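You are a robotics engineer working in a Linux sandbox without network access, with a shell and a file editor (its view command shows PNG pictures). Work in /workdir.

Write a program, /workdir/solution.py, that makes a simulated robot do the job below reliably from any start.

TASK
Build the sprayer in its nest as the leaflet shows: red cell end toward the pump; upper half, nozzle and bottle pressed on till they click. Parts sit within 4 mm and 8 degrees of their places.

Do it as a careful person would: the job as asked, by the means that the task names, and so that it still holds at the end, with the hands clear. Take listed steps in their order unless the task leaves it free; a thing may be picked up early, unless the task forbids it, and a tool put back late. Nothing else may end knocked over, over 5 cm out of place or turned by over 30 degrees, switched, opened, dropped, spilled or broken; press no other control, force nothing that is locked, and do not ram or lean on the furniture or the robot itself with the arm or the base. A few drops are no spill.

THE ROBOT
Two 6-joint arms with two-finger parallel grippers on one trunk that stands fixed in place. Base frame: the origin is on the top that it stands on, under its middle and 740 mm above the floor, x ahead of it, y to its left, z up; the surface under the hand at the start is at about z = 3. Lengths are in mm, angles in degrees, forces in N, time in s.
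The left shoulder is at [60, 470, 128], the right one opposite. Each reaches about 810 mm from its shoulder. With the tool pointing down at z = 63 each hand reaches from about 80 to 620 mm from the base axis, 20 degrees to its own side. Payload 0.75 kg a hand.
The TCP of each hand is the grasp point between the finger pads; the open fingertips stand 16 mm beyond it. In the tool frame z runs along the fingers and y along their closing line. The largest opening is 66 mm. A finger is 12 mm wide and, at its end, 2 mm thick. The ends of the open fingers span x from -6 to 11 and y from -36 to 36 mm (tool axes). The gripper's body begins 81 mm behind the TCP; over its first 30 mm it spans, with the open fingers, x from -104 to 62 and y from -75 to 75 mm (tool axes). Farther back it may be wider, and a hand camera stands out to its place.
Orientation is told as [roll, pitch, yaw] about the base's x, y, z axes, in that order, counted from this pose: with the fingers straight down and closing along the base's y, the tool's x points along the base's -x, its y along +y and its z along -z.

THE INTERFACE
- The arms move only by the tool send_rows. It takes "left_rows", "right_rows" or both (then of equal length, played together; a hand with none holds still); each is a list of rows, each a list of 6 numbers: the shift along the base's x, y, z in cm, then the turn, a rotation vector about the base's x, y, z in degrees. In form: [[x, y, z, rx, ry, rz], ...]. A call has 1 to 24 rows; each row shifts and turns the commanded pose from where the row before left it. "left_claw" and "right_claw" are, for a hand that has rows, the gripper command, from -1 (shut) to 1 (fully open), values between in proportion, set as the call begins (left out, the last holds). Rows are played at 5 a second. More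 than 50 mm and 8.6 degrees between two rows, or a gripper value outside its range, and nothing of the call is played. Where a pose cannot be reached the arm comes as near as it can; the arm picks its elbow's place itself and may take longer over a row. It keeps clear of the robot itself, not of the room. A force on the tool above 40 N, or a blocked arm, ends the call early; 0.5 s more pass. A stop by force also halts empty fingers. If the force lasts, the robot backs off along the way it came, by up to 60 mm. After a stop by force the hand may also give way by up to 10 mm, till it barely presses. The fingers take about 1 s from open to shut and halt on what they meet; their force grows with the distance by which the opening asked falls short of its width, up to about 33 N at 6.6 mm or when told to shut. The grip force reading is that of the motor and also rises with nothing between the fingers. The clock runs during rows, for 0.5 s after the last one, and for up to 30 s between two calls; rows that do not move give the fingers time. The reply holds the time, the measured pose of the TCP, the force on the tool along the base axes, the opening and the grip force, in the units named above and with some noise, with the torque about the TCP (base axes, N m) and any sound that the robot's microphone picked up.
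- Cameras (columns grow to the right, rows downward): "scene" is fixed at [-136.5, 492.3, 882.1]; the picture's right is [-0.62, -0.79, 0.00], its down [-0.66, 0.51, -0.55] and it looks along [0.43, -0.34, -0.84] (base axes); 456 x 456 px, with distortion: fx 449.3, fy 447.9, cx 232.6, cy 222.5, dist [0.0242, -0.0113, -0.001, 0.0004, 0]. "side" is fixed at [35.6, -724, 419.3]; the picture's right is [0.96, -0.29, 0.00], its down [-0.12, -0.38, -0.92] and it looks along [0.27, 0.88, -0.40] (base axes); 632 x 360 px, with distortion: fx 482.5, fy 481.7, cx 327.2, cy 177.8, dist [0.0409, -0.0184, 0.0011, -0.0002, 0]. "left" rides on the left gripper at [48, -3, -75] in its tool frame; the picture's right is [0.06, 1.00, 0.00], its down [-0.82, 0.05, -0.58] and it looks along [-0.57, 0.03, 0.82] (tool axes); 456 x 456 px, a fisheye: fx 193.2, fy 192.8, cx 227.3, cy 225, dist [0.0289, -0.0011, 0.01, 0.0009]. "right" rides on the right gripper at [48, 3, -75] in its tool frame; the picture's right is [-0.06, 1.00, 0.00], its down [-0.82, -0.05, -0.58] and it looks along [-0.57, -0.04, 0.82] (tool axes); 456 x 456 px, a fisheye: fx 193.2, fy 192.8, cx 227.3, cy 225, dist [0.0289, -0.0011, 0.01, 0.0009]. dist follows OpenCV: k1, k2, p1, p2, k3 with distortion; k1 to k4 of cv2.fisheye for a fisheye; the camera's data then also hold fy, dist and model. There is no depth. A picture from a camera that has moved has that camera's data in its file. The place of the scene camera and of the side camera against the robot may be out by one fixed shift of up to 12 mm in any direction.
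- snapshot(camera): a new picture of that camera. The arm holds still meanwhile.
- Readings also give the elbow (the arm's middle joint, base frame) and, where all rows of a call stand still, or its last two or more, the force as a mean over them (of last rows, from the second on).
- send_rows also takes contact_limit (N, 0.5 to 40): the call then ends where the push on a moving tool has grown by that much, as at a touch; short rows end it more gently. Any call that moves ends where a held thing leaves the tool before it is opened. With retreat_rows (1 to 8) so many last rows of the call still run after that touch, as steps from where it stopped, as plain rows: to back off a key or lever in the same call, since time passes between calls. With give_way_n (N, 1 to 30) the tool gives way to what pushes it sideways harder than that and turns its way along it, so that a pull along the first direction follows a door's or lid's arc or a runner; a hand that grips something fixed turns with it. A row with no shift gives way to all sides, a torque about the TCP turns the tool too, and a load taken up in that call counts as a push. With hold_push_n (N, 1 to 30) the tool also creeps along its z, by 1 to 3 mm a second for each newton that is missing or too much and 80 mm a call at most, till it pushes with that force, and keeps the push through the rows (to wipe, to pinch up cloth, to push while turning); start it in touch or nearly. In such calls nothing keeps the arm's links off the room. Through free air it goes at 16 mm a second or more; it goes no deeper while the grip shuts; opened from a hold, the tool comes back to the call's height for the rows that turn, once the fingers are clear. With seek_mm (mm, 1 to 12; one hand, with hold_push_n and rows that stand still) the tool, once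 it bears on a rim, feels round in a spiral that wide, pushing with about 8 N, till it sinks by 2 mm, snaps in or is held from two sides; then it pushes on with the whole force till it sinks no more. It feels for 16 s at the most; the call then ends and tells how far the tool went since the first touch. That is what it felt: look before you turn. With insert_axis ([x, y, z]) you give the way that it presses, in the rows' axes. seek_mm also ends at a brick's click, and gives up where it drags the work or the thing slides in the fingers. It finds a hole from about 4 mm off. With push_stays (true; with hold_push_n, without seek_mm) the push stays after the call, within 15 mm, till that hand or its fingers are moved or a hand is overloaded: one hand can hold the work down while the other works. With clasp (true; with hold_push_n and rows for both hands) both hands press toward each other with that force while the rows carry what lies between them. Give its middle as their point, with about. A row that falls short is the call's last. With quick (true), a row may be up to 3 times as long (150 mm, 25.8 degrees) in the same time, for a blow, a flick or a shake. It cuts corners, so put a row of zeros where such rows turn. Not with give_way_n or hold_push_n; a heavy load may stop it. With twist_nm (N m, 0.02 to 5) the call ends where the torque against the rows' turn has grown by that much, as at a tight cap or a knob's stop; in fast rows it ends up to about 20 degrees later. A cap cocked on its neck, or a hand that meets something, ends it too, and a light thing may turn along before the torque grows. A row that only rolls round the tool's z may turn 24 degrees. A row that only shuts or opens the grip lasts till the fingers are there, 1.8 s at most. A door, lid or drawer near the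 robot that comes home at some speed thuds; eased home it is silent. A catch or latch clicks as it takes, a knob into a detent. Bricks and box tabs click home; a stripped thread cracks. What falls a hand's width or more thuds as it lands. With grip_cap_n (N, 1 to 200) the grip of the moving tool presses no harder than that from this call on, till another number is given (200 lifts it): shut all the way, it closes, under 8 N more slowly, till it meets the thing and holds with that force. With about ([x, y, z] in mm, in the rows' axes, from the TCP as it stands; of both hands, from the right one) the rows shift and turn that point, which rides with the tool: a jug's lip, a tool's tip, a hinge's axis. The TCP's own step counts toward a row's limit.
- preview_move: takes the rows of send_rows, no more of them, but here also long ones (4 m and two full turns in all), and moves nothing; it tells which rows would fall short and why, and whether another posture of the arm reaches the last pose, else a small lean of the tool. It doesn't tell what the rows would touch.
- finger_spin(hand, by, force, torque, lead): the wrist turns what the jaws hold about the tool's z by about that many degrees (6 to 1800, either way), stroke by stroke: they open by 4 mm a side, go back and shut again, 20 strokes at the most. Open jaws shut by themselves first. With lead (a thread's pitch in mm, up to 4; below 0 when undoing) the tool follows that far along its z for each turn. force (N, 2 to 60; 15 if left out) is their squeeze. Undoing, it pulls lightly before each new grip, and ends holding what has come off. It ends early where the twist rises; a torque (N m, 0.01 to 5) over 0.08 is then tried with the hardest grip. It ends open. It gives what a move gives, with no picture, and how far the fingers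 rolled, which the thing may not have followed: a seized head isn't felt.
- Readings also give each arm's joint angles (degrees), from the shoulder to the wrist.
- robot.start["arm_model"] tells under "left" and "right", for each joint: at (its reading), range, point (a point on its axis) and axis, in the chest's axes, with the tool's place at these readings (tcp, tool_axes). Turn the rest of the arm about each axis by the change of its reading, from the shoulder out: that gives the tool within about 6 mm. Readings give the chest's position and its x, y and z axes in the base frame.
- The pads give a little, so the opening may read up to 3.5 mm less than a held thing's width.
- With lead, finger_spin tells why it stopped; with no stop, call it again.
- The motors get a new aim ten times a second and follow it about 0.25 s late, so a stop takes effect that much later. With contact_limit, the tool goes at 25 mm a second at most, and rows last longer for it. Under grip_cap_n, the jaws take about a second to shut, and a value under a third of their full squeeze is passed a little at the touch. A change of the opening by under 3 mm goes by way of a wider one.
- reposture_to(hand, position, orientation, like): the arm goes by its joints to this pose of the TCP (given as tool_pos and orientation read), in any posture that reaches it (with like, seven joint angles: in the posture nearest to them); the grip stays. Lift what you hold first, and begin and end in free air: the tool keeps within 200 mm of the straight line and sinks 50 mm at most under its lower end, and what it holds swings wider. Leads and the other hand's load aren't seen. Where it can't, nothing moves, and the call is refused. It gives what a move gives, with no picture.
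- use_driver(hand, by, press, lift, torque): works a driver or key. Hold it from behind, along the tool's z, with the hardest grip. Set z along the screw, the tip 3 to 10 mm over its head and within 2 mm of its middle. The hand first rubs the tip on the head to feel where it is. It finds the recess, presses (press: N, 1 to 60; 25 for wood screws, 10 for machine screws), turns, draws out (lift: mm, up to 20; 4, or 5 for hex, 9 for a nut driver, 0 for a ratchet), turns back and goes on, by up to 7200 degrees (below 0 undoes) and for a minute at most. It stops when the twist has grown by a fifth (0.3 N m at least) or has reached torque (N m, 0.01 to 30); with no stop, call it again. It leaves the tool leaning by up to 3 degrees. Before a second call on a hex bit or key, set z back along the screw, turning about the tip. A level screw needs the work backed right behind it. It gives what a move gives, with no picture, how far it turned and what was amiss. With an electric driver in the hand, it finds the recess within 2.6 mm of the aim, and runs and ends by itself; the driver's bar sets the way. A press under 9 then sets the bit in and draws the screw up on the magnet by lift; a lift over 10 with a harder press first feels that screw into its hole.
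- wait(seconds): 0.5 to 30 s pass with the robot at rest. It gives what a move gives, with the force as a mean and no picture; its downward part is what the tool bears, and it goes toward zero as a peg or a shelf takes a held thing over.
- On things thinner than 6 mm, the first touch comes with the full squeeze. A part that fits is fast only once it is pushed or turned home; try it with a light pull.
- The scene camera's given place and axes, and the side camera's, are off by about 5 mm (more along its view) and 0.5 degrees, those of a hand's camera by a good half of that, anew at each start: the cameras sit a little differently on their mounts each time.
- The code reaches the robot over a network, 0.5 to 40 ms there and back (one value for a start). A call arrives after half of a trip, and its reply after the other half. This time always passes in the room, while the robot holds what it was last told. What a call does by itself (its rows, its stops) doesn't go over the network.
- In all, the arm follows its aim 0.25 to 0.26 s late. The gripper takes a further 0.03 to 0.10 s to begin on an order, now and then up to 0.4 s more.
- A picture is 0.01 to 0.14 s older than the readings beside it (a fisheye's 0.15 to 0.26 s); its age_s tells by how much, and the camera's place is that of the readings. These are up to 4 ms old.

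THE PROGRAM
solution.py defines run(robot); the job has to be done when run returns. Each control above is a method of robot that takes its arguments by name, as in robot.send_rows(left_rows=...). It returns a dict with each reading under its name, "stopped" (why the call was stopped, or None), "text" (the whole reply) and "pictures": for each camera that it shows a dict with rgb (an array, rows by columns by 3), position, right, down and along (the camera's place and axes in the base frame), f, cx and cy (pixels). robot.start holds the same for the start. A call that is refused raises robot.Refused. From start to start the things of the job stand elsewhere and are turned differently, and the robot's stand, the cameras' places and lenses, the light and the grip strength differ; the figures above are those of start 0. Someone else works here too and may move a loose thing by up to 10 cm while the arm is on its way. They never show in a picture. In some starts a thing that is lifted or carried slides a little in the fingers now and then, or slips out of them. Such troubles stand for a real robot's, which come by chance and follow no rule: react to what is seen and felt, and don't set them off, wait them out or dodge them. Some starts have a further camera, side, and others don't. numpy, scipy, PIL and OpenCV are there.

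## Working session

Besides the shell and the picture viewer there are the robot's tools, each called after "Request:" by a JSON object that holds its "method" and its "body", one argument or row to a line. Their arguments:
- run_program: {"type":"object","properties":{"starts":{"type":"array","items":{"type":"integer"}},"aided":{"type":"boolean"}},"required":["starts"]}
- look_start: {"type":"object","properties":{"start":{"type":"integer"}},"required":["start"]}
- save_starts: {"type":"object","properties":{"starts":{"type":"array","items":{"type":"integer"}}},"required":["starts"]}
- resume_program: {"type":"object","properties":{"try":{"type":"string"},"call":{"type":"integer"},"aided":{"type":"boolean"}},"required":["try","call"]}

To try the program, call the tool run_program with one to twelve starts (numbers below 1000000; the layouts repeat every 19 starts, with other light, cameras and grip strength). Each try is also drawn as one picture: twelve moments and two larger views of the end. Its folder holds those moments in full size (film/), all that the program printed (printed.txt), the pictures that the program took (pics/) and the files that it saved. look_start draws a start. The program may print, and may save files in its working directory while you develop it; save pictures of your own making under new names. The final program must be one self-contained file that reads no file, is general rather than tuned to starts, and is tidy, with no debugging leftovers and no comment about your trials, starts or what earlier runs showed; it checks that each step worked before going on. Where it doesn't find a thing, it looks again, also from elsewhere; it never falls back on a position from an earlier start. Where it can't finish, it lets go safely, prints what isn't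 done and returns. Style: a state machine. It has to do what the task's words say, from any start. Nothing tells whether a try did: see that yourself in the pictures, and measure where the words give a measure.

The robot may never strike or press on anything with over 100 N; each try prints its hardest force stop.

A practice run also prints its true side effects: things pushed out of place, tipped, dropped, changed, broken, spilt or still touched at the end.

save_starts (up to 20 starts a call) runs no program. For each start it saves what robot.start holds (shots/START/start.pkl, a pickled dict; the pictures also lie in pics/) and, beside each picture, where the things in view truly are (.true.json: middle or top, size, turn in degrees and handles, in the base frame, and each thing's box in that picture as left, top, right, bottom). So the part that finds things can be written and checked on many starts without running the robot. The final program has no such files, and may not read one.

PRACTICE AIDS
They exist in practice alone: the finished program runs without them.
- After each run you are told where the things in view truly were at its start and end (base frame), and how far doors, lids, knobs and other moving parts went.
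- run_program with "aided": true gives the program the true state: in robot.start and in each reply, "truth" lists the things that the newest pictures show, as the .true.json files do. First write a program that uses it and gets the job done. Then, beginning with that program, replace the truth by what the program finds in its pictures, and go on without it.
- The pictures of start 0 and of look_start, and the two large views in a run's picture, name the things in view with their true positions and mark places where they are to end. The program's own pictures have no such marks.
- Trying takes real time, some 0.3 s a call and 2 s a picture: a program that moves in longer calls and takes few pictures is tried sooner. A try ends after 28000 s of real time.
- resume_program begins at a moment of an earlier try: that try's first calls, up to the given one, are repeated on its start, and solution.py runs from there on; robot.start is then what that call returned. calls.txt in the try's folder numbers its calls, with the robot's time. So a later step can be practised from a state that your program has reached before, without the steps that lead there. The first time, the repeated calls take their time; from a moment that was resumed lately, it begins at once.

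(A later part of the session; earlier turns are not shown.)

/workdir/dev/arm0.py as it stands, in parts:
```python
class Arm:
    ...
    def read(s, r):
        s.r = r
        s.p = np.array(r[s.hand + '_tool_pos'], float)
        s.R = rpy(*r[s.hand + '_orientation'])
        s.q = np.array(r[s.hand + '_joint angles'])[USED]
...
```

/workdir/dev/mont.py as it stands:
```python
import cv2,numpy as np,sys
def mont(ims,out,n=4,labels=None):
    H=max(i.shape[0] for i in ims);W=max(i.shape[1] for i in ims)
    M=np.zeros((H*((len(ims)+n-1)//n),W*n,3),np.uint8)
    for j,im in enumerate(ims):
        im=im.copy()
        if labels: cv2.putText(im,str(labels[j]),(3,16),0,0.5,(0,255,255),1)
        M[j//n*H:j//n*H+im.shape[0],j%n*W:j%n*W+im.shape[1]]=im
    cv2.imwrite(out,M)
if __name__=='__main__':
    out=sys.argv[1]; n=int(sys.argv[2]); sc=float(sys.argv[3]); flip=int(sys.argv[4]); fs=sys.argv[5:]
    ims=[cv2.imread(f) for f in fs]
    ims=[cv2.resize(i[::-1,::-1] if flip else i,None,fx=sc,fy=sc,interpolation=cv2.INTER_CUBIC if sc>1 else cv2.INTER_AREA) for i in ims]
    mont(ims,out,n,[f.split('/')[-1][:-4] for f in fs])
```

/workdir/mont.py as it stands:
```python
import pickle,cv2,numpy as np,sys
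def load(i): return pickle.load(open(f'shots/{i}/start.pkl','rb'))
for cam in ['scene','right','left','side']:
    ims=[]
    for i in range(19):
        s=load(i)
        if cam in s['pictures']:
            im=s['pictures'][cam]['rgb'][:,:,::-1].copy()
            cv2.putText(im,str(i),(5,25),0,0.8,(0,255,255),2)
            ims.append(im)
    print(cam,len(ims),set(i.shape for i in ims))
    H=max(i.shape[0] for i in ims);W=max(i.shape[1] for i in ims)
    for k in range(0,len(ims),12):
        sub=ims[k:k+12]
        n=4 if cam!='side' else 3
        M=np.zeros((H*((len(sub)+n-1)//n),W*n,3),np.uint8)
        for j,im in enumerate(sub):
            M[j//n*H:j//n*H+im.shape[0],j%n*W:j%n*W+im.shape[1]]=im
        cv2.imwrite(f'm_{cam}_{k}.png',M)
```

```bash
cd /workdir; head -64 runs/006_start1/printed.txt | cut -c1-110 | awk 'NR%2==1 || NR>34'; python3 -c "
import pickle
L=pickle.load(open('runs/006_start1/log.pkl','rb'))
seen=set()
for i,(n,k,r) in enumerate(L):
    for l in r['text'].split('\n'):
        if not any(l.startswith(x) for x in ('clock','left_','right_','chest','left joints','right joints','pictures')): print(i,l[:300], r['right_joint angles'])
" | head -20
```

```text
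3 right [270, 0, 8] 0 0 240 [-1.5 -2.7 -2.9] [-0.3  0.1  0.1]
7 right [270, 0, 8] 90 0 240 [ 0.9 -2.8 -3.5] [-0.5  1.2 -0.4]
11 right [270, 0, 8] -45 0 240 [ -0.6  -0.9 -13.2] [-2.   0.  -0.1]
15 right [270, -130, 8] 45 0 240 [-1.7 -3.7 -2. ] [ 0.1  0.5 -0.6]
19 right [270, -130, 8] 0 0 240 [-1.3  0.4 -6.9] [-0.8  0.5  0.2]
23 right [290, -260, 8] 0 0 240 [-2.1  1.  -1.6] [-0.1  0.3 -0.2]
27 right [290, -260, 8] 90 0 240 [-1.4 -1.1 -0.7] [-0.1  1.3 -0.6]
31 right [290, -260, 8] -45 0 240 [-0.9  0.4 -2.4] [-0.8  0.  -0.1]
35 right [220, 50, 8] 0 25 130 [ -2.8  -2.8 -15.1] [-1.5 -0.   0.3]
39 right [220, 50, 8] 80 -15 133 [ -3.4 -12.2  -1. ] [10.  -0.6 -0.3]
43 right [320, 50, 8] 0 25 130 [ -6.1 -12.9 -13.6] [ -1.5 -10.    0.6]
47 right [320, 50, 8] 80 -15 133 [ -7.2 -22.2   1.2] [17.7 -1.9 -0.2]
51 right [320, -60, 8] 0 25 130 [ -9.  -21.3  -3.6] [ -0.6 -18.1   0.4]
55 right [320, -60, 8] 80 -15 133 [-10.1 -25.2   2.6] [18.1 -1.8 -0.4]
59 right [220, -60, 8] 0 25 130 [ -8.1 -20.8   7.1] [  0.7 -18.4  -0. ]
63 right [220, -60, 8] 80 -15 133 [ -9.6 -25.6   3.5] [17.7 -2.2 -0.5]
67 right [270, 0, 8] 0 25 130 [-10.  -23.1  -3.9] [ -0.5 -18.    0.5]
71 right [270, 0, 8] 80 -15 133 [-10.7 -25.6   1.6] [17.4 -1.9 -0.6]
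73 right [385, -224, 20] 0 0 124 [-12.1 -23.5   1.4] [ -0.1 -17.4  -0. ]
75 right [385, -224, 20] 0 30 112 [ -9.9 -23.3   2.8] [  0.3 -17.7   0. ]
77 right [385, -224, 20] 80 10 118 [-12.9 -24.4   4.4] [18.2 -1.5 -0.3]
79 right [385, -224, 20] 80 45 109 [ -8.8 -23.    7.6] [18.  -2.3  0.5]
81 right [385, -224, 20] 0 -10 130 [-12.6 -25.7   4.6] [  0.5 -17.9  -0.2]
83 right [385, -224, 20] -90 10 118 [-10.5 -24.6   4.4] [-19.2  -0.3   0.2]
85 right [385, -224, 20] -90 45 109 [-11.1 -25.1   4.1] [-19.1   0.    0.2]
88 right [385, -301, 20] 0 0 124 [-10.6 -23.6   5.3] [  0.3 -17.9  -0.2]
90 right [385, -301, 20] 0 30 112 [ -9.2 -22.8   4.1] [  0.5 -17.7   0. ]
92 right [385, -301, 20] 80 10 118 [ -9.7 -41.7  -0.3] [ 24.1 -22.3 -53.9]
94 right [385, -301, 20] 80 45 109 [ -2.  -17.8   4.4] [ -2.1   0.9 -56.4]
96 right [385, -301, 20] 0 -10 130 [ -4.2 -14.3   8.2] [-46.4   0.5 -32.1]
98 right [385, -301, 20] -90 10 118 [ -2.6 -17.9   1.2] [ -0.5  33.5 -45.7]
100 right [385, -301, 20] -90 45 109 [ -2.8 -18.9   6.6] [  0.3   0.3 -56.3]
103 right [334, -327, 15] 0 0 130 [ -3.4 -18.2   0.9] [-40.9   2.2 -39.2]
105 right [334, -327, 15] 0 30 118 [ -1.8 -18.1   4.5] [-15.6   2.  -54.4]
107 right [334, -327, 15] 80 10 124 [ -0.9 -17.1   6.2] [ -7.6 -31.1 -46.2]
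109 right [334, -327, 15] 80 45 118 [ -1.8 -16.6   6.1] [ -2.    0.5 -56.4]
111 right [334, -327, 15] 0 -10 136 [ -2.2 -17.7   6.4] [-46.4   1.3 -31.6]
113 right [334, -327, 15] -90 10 124 [ -0.5 -16.    3.4] [ -0.3  33.3 -45.9]
115 right [334, -327, 15] -90 45 118 [ -1.5 -18.3   6.5] [  0.5   0.4 -56.4]
118 right [239, -322, 24] 0 0 121 [ -0.9 -19.3   6.2] [-41.    1.5 -39.5]
120 right [239, -322, 24] 0 30 106 [ -0.6 -17.8   6.5] [-15.6   1.4 -54.4]
122 right [239, -322, 24] 80 10 115 [  0.5 -18.9   7. ] [ -7.3 -31.7 -46.6]
124 right [239, -322, 24] 80 45 103 [  0.4 -17.3   7.6] [ -1.6   0.4 -56.6]
126 right [239, -322, 24] 0 -10 127 [ -0.9 -17.9   8.1] [-46.3   1.4 -31.9]
128 right [239, -322, 24] -90 10 115 [  1.7 -17.4   7.1] [ -0.   33.1 -45.8]
130 right [239, -322, 24] -90 45 103 [ -1.  -22.1   8.5] [  5.6   3.3 -56.2]
133 right [230, -261, 20] 0 0 124 [ -0.6 -23.6   9.1] [-42.7   6.2 -37.3]Traceback (most recent call last):
  File "<string>", line 7, in <module>
    if not any(l.startswith(x) for x in ('clock','left_','right_','chest','left joints','right joints','pictures')): print(i,l[:300], r['right_joint angles'])
                                                                                                                                      ~^^^^^^^^^^^^^^^^^^^^^^
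KeyError: 'right_joint angles'
```

```bash
cd /workdir; python3 -c "
import pickle
L=pickle.load(open('runs/006_start1/log.pkl','rb'))
print(L[3][2].keys(), L[3][2]['text'])
for i,(n,k,r) in enumerate(L):
    for l in r['text'].split('\n'):
        if n=='send_rows' and not any(l.startswith(x) for x in ('clock','left_','right_','chest','left joints','right joints','pictures')): print(i,l[:300], r.get('right_joint angles'))
for i in (34,36,38,40,42,44,46,48,89,91,93): r=L[i][2]; print(i,r['right_tool_pos'],r['right_orientation'],r['right_joint angles'])
" | head -40
```

```text
dict_keys(['stopped', 'text', 'taken', 'pictures']) taken
38 right hand out of reach, approached as far as the arm can: row 3 (row 3: the arm is stretched; short by 3.0 mm and 3.0 degrees) [73.2, 64.8, 0.0, 15.5, 0.6, 105.0, -6.5]
46 right hand out of reach, approached as far as the arm can: row 4 (row 4: joint 2 at its end (1 is at the shoulder); short by 8.0 mm and 7.0 degrees) [63.6, 64.5, 0.0, 15.4, 2.0, 97.8, -16.1]
91 right hand out of reach, approached as far as the arm can: row 4 (row 4: the arm can't take that pose from this posture; short by 2.0 mm and 6.0 degrees) [27.9, -8.4, 0.0, 144.9, -64.9, 5.2, 66.0]
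93 right hand out of reach, approached as far as the arm can: row 1 (row 1: the arm can't take that pose from this posture; short by 3.0 mm and 5.0 degrees) [26.3, -8.8, 0.0, 144.9, -65.9, 2.5, 67.4]
129 right hand out of reach, approached as far as the arm can: row 5 (row 5: joint 6 at its end (1 is at the shoulder); short by 4.0 mm and 6.0 degrees) [31.8, 10.8, 0.0, 118.0, 2.7, 93.1, 175.0]
144 right hand out of reach, approached as far as the arm can: row 5 (row 5: joint 6 at its end (1 is at the shoulder); short by 5.0 mm and 7.0 degrees) [37.4, 12.7, 0.0, 113.9, 11.0, 90.9, 175.1]
34 [221.6, 47.2, 54.2] [-1.6, -25.0, 1.0] [81.6, 40.2, 0.0, 66.0, -26.1, 73.0, 88.5]
36 [218.9, 60.6, 63.6] [0.9, -14.5, 79.9] [72.3, 34.0, 0.0, 72.7, 3.2, 59.1, -9.0]
38 [224.1, 80.3, 54.1] [1.2, 5.1, 79.9] [73.2, 64.8, 0.0, 15.5, 0.6, 105.0, -6.5]
40 [343.2, 35.2, 47.1] [-1.6, -9.6, 0.4] [63.9, 50.6, 0.0, 44.8, -9.4, 81.8, 64.8]
42 [318.3, 37.1, 55.7] [-1.9, -35.0, 1.6] [74.3, 42.0, 0.0, 65.9, -37.0, 67.4, 86.4]
44 [315.6, 49.7, 66.4] [1.1, -24.9, 80.0] [60.7, 33.8, 0.0, 74.9, 12.1, 48.6, -25.8]
46 [320.3, 70.3, 56.3] [1.2, -2.8, 79.9] [63.6, 64.5, 0.0, 15.4, 2.0, 97.8, -16.1]
48 [339.7, -82.1, 56.8] [-1.1, -17.8, 0.3] [60.8, 24.4, 0.0, 91.3, -18.9, 57.8, 69.8]
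89 [385.9, -323.8, 71.4] [0.8, -47.7, -0.5] [39.1, -5.1, 0.0, 144.1, -89.3, 27.5, 118.1]
91 [379.4, -319.2, 66.4] [-3.6, -41.4, 26.3] [27.9, -8.4, 0.0, 144.9, -64.9, 5.2, 66.0]
93 [383.0, -318.9, 70.9] [-0.8, -42.9, 24.1] [26.3, -8.8, 0.0, 144.9, -65.9, 2.5, 67.4]
```

```bash
cd /workdir; cat > dev/lg.py <<'E'
import pickle,cv2,numpy as np,sys,glob
sys.path.insert(0,'/workdir/dev')
from mont import mont
def load(run):
    d=glob.glob(f'/workdir/runs/{run:03d}_*')[0]
    return pickle.load(open(d+'/log.pkl','rb'))
def pic(L,i):
    ps=L[i][2]['pictures']
    return list(ps.values())[0]
def show(L,idx,out='/workdir/v.png',n=3,sc=1.5,crop=(0,300),g=1.0):
    ims=[]
    for i in idx:
        im=pic(L,i)['rgb'][crop[0]:crop[1],:,::-1][::-1,::-1]
        if len(crop)>2: im=im[:,crop[2]:crop[3]]
        ims.append(cv2.resize(np.clip(im*g,0,255).astype(np.uint8),None,fx=sc,fy=sc,interpolation=cv2.INTER_CUBIC))
    mont(ims,out,n,idx)
if __name__=='__main__':
    show(load(int(sys.argv[1])),[int(a) for a in sys.argv[4:]],n=int(sys.argv[2]),sc=float(sys.argv[3]))
E
python3 dev/lg.py 6 2 2 166 173 175 182 184 191
```

```text
(no output)
```

View /workdir/v.png

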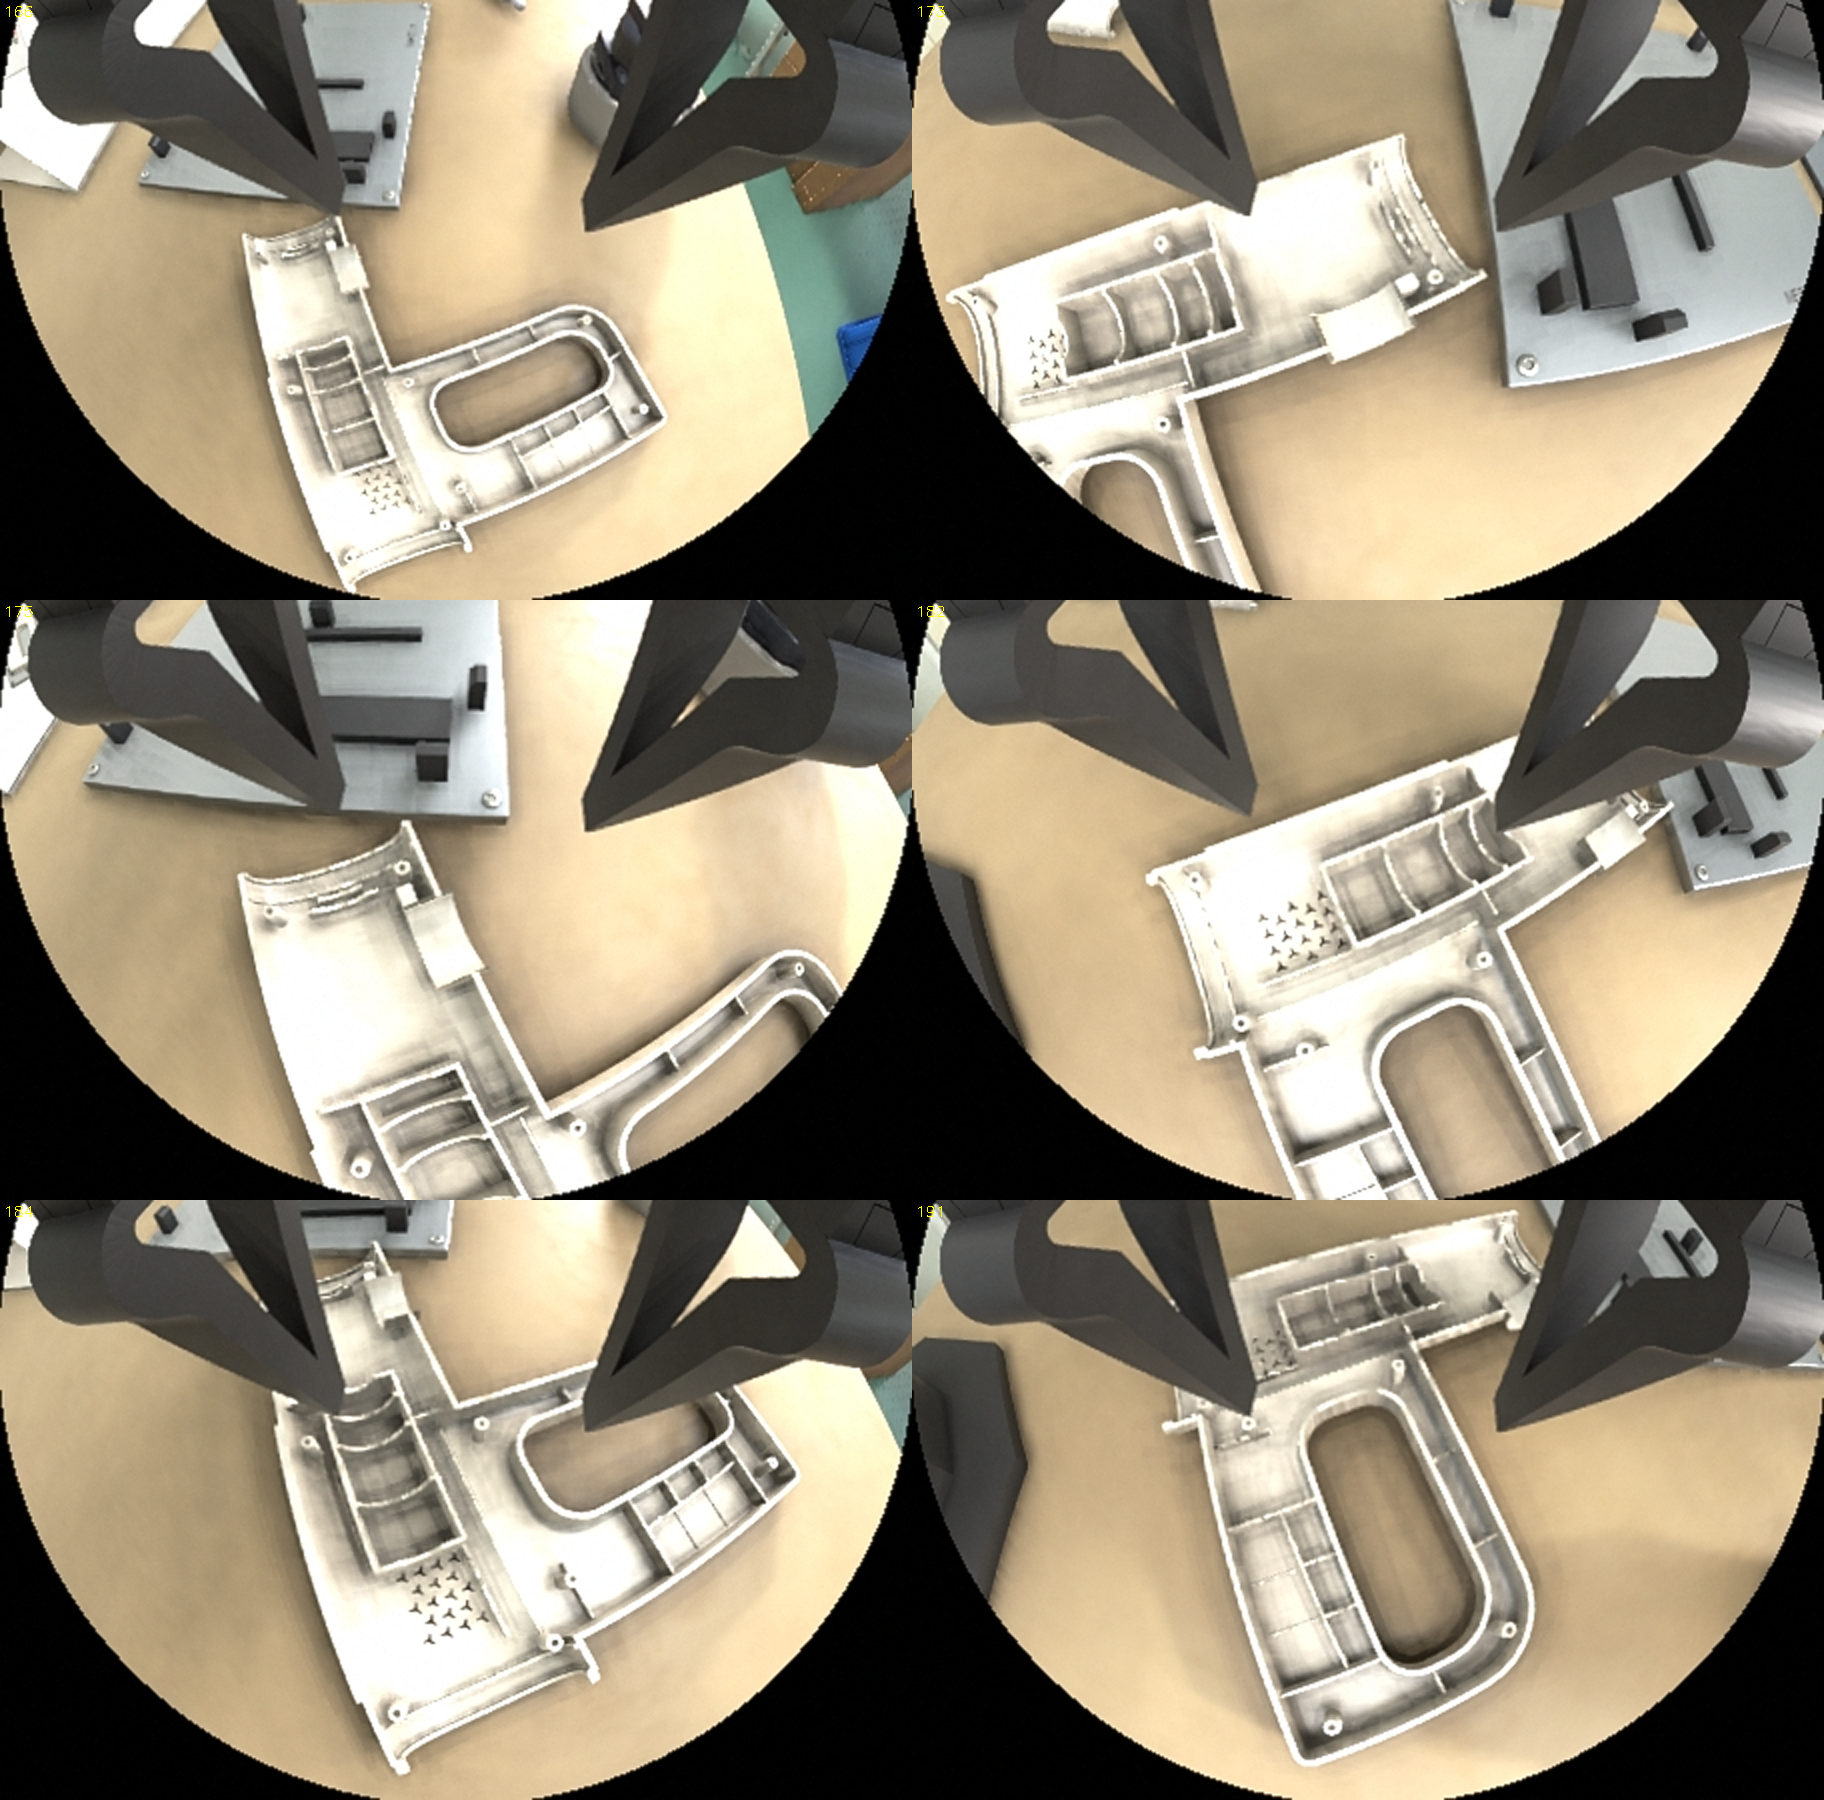

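```bash
cd /workdir; python3 -c "
import sys; sys.path.insert(0,'dev')
from lg import *
show(load(6),[73,77,83,85,88,103,107,113,122,133,137,143,155,159,148,205,207,213],n=4,sc=1.25,crop=(0,260,48,408))"
```

```text
(no output)
```

View /workdir/v.png

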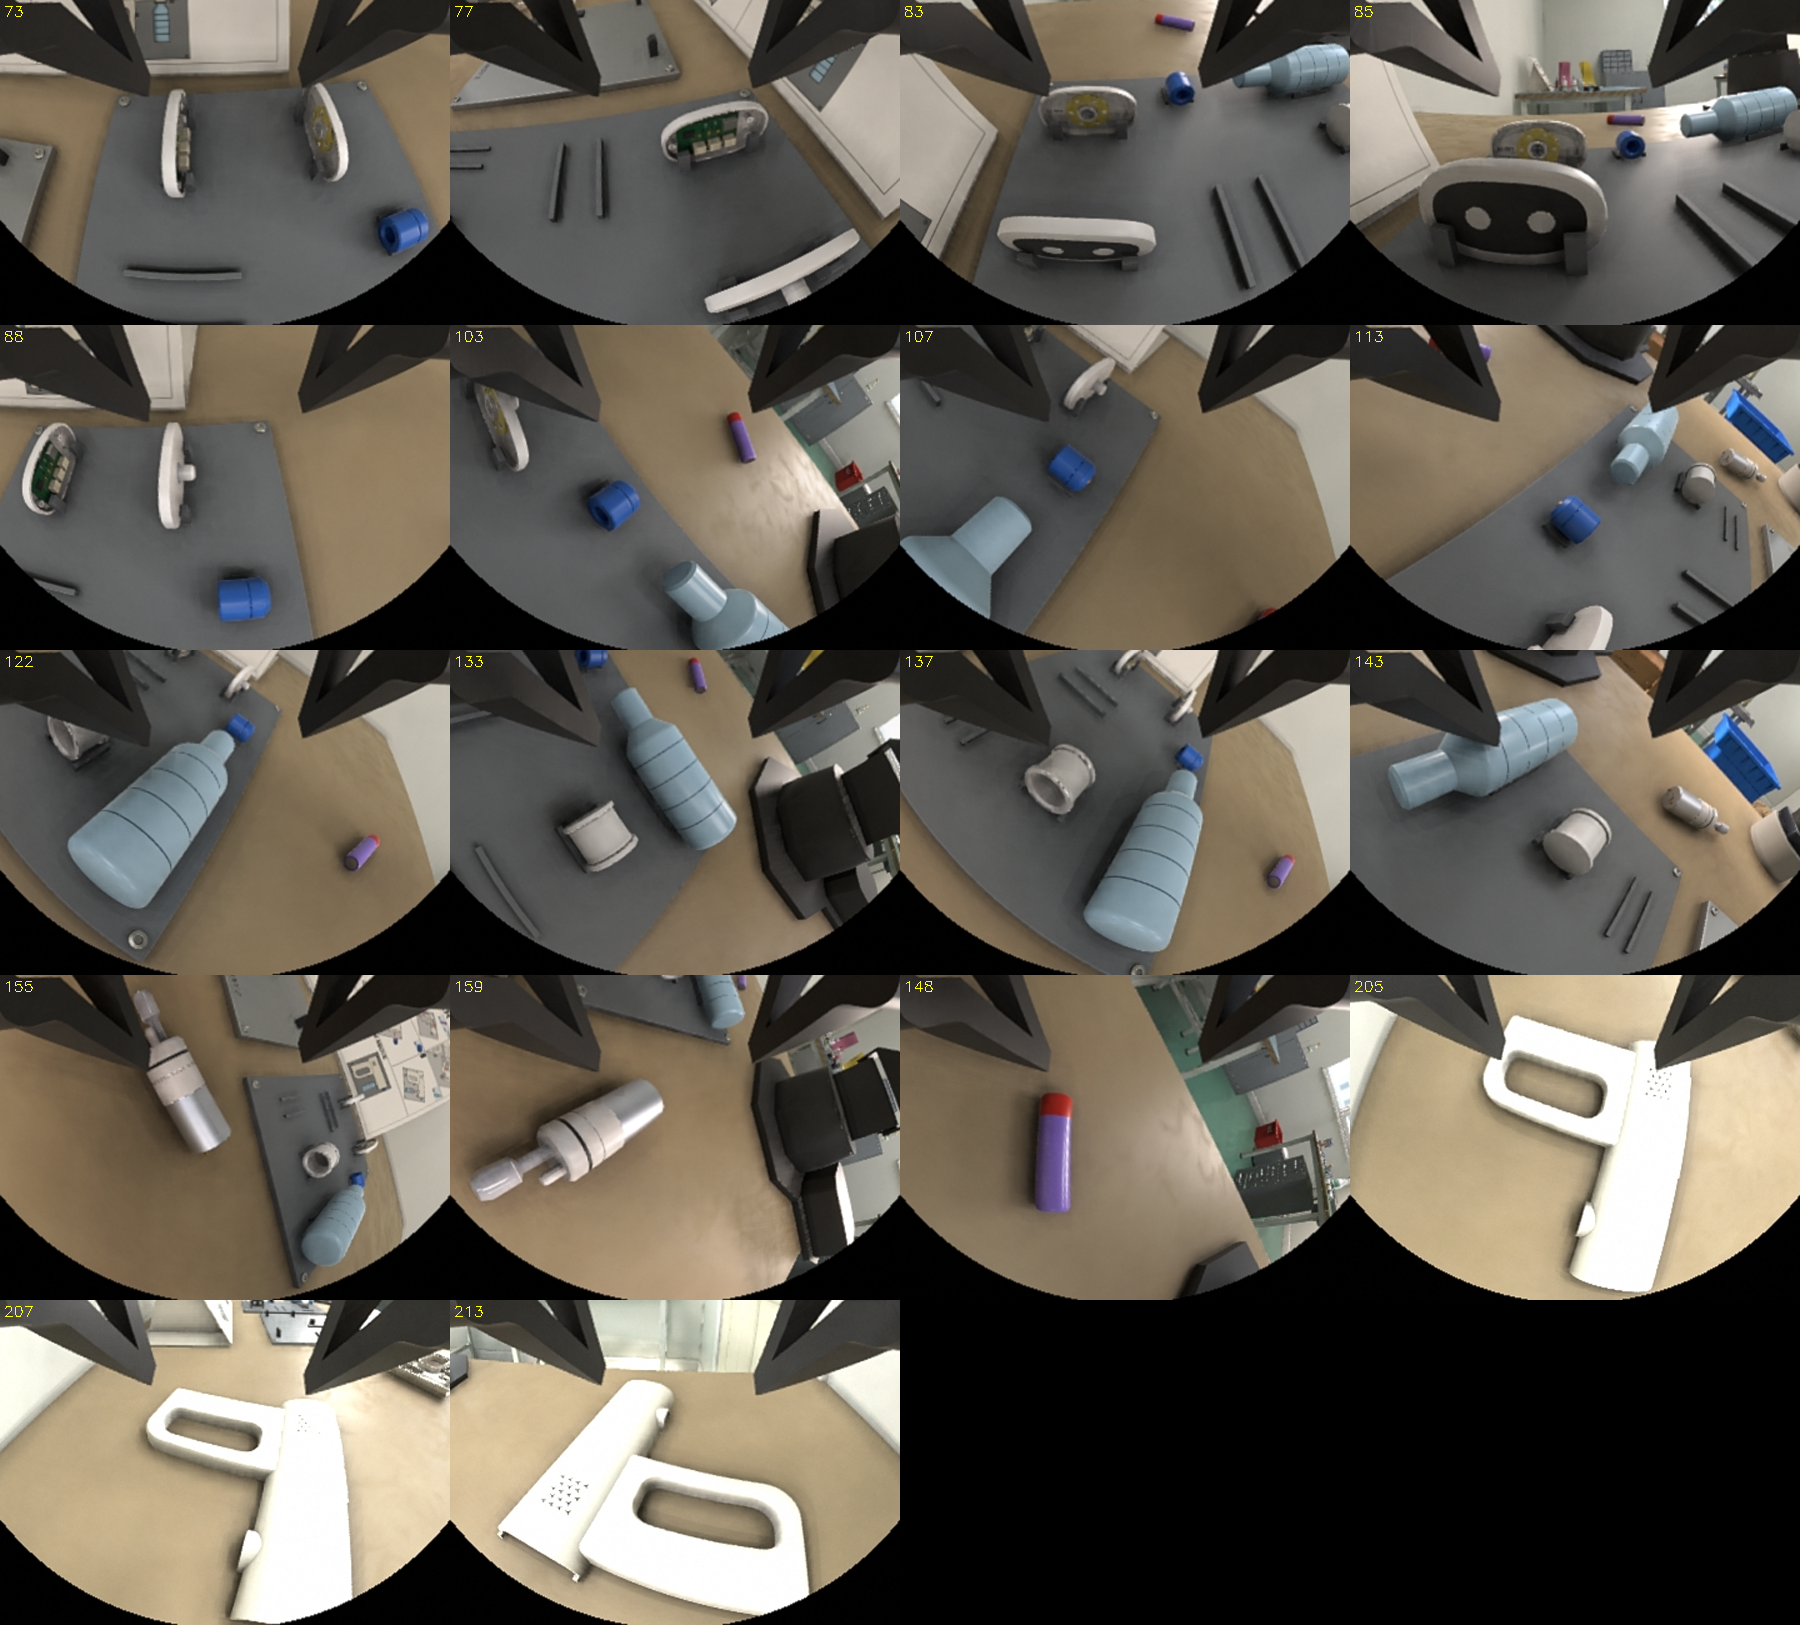

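```bash
cd /workdir; cat > dev/vis0.py <<'E'
import numpy as np, cv2, math
from kin import *
from lg import *
np.set_printoptions(precision=2,suppress=True,linewidth=180)
def T(R=np.eye(3), t=(0,0,0)):
    M=np.eye(4); M[:3,:3]=R; M[:3,3]=t; return M
def inv(M):
    return T(M[:3,:3].T, -M[:3,:3].T@M[:3,3])
def app(M,P): return np.asarray(P,float)@M[:3,:3].T+M[:3,3]
class Cam:
    def __init__(s,p):
        s.rgb=p['rgb']; s.f=np.array([p['f'],p['fy']]); s.c=np.array([p['cx'],p['cy']]); s.k=np.array(p['dist']); s.fish=p['model']=='fisheye'
        u,_,v=np.linalg.svd(np.array([p['right'],p['down'],p['along']]).T)
        s.read=T(u@v,p['position']); s.M=s.read.copy()
    def pix(s,Q):
        r=np.hypot(Q[...,0],Q[...,1]); k=s.k
        if s.fish:
            t=np.arctan2(r,Q[...,2]); t2=t*t
            g=t*(1+t2*(k[0]+t2*(k[1]+t2*(k[2]+t2*k[3]))))/np.maximum(r,1e-9)
            return s.c+s.f*Q[...,:2]*g[...,None]
        z=np.maximum(Q[...,2],1e-3); x=Q[...,0]/z; y=Q[...,1]/z; r2=np.minimum(x*x+y*y,2); g=1+r2*(k[0]+r2*(k[1]+r2*k[4]))
        return s.c+s.f*np.stack([x*g+2*k[2]*x*y+k[3]*(r2+2*x*x),y*g+k[2]*(r2+2*y*y)+2*k[3]*x*y],-1)
    def proj(s,P,M=None): return s.pix(app(inv(s.M if M is None else M),P))
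    def ray(s,px):
        xy=(np.asarray(px,float)-s.c)/s.f; k=s.k; td=np.linalg.norm(xy,axis=-1); t=td.copy()
        for i in range(8):
            t2=t*t; t=t-(t*(1+t2*(k[0]+t2*(k[1]+t2*(k[2]+t2*k[3]))))-td)/(1+t2*(3*k[0]+t2*(5*k[1]+t2*(7*k[2]+t2*9*k[3]))))
        return np.concatenate([xy*(np.sin(t)/np.maximum(td,1e-9))[...,None],np.cos(t)[...,None]],-1)
    def onz(s,px,z):
        d=s.ray(px)@s.M[:3,:3].T; o=s.M[:3,3]
        return o+d*((z-o[2])/d[...,2])[...,None]
    def ortho(s,x0,x1,y0,y1,z,res,F=np.eye(4),img=None):
        xs=x1-(np.arange(int((x1-x0)*res))+.5)/res; ys=y1-(np.arange(int((y1-y0)*res))+.5)/res
        X,Y=np.meshgrid(xs,ys,indexing='ij'); P=app(F,np.stack([X,Y,np.full_like(X,z)],-1))
        return cv2.remap(s.rgb if img is None else img,s.proj(P).astype(np.float32),None,cv2.INTER_CUBIC)
def grid(im,x0,x1,y0,y1,res,step=10,lab=20,alpha=0.25):
    im=np.ascontiguousarray(im[:,:,::-1]); o=im.copy()
    for x in range(int(math.ceil(x0/step))*step,int(x1)+1,step):
        r=int(round((x1-x)*res-.5)); cv2.line(o,(0,r),(im.shape[1],r),(255,255,0),1)
        if x%lab==0: cv2.putText(im,str(x),(0,r+4),0,0.4,(0,0,255),1); cv2.putText(o,str(x),(0,r+4),0,0.4,(0,0,255),1)
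    for y in range(int(math.ceil(y0/step))*step,int(y1)+1,step):
        c=int(round((y1-y)*res-.5)); cv2.line(o,(c,0),(c,im.shape[0]),(255,255,0),1)
        if y%lab==0: cv2.putText(im,str(y),(c-10,im.shape[0]-3),0,0.4,(0,0,255),1); cv2.putText(o,str(y),(c-10,im.shape[0]-3),0,0.4,(0,0,255),1)
    return cv2.addWeighted(im,1-alpha,o,alpha,0)
E
python3 -c "
import sys; sys.path.insert(0,'dev')
from vis0 import *
L=load(6)
b=(130,460,-400,150)
mont([grid(Cam(pic(L,i)).ortho(*b,8,1.6),*b,1.6,20,40) for i in (13,17)],'v2.png',2)
show(L,[33,41,49,57,61,65,67,69,71],n=3,sc=1.33,crop=(0,260))
import cv2
a=cv2.imread('v.png');c=cv2.imread('v2.png');c=cv2.copyMakeBorder(c,0,0,0,a.shape[1]-c.shape[1],0);cv2.imwrite('v.png',np.vstack([c,a]))
"
```

```text
(no output)
```

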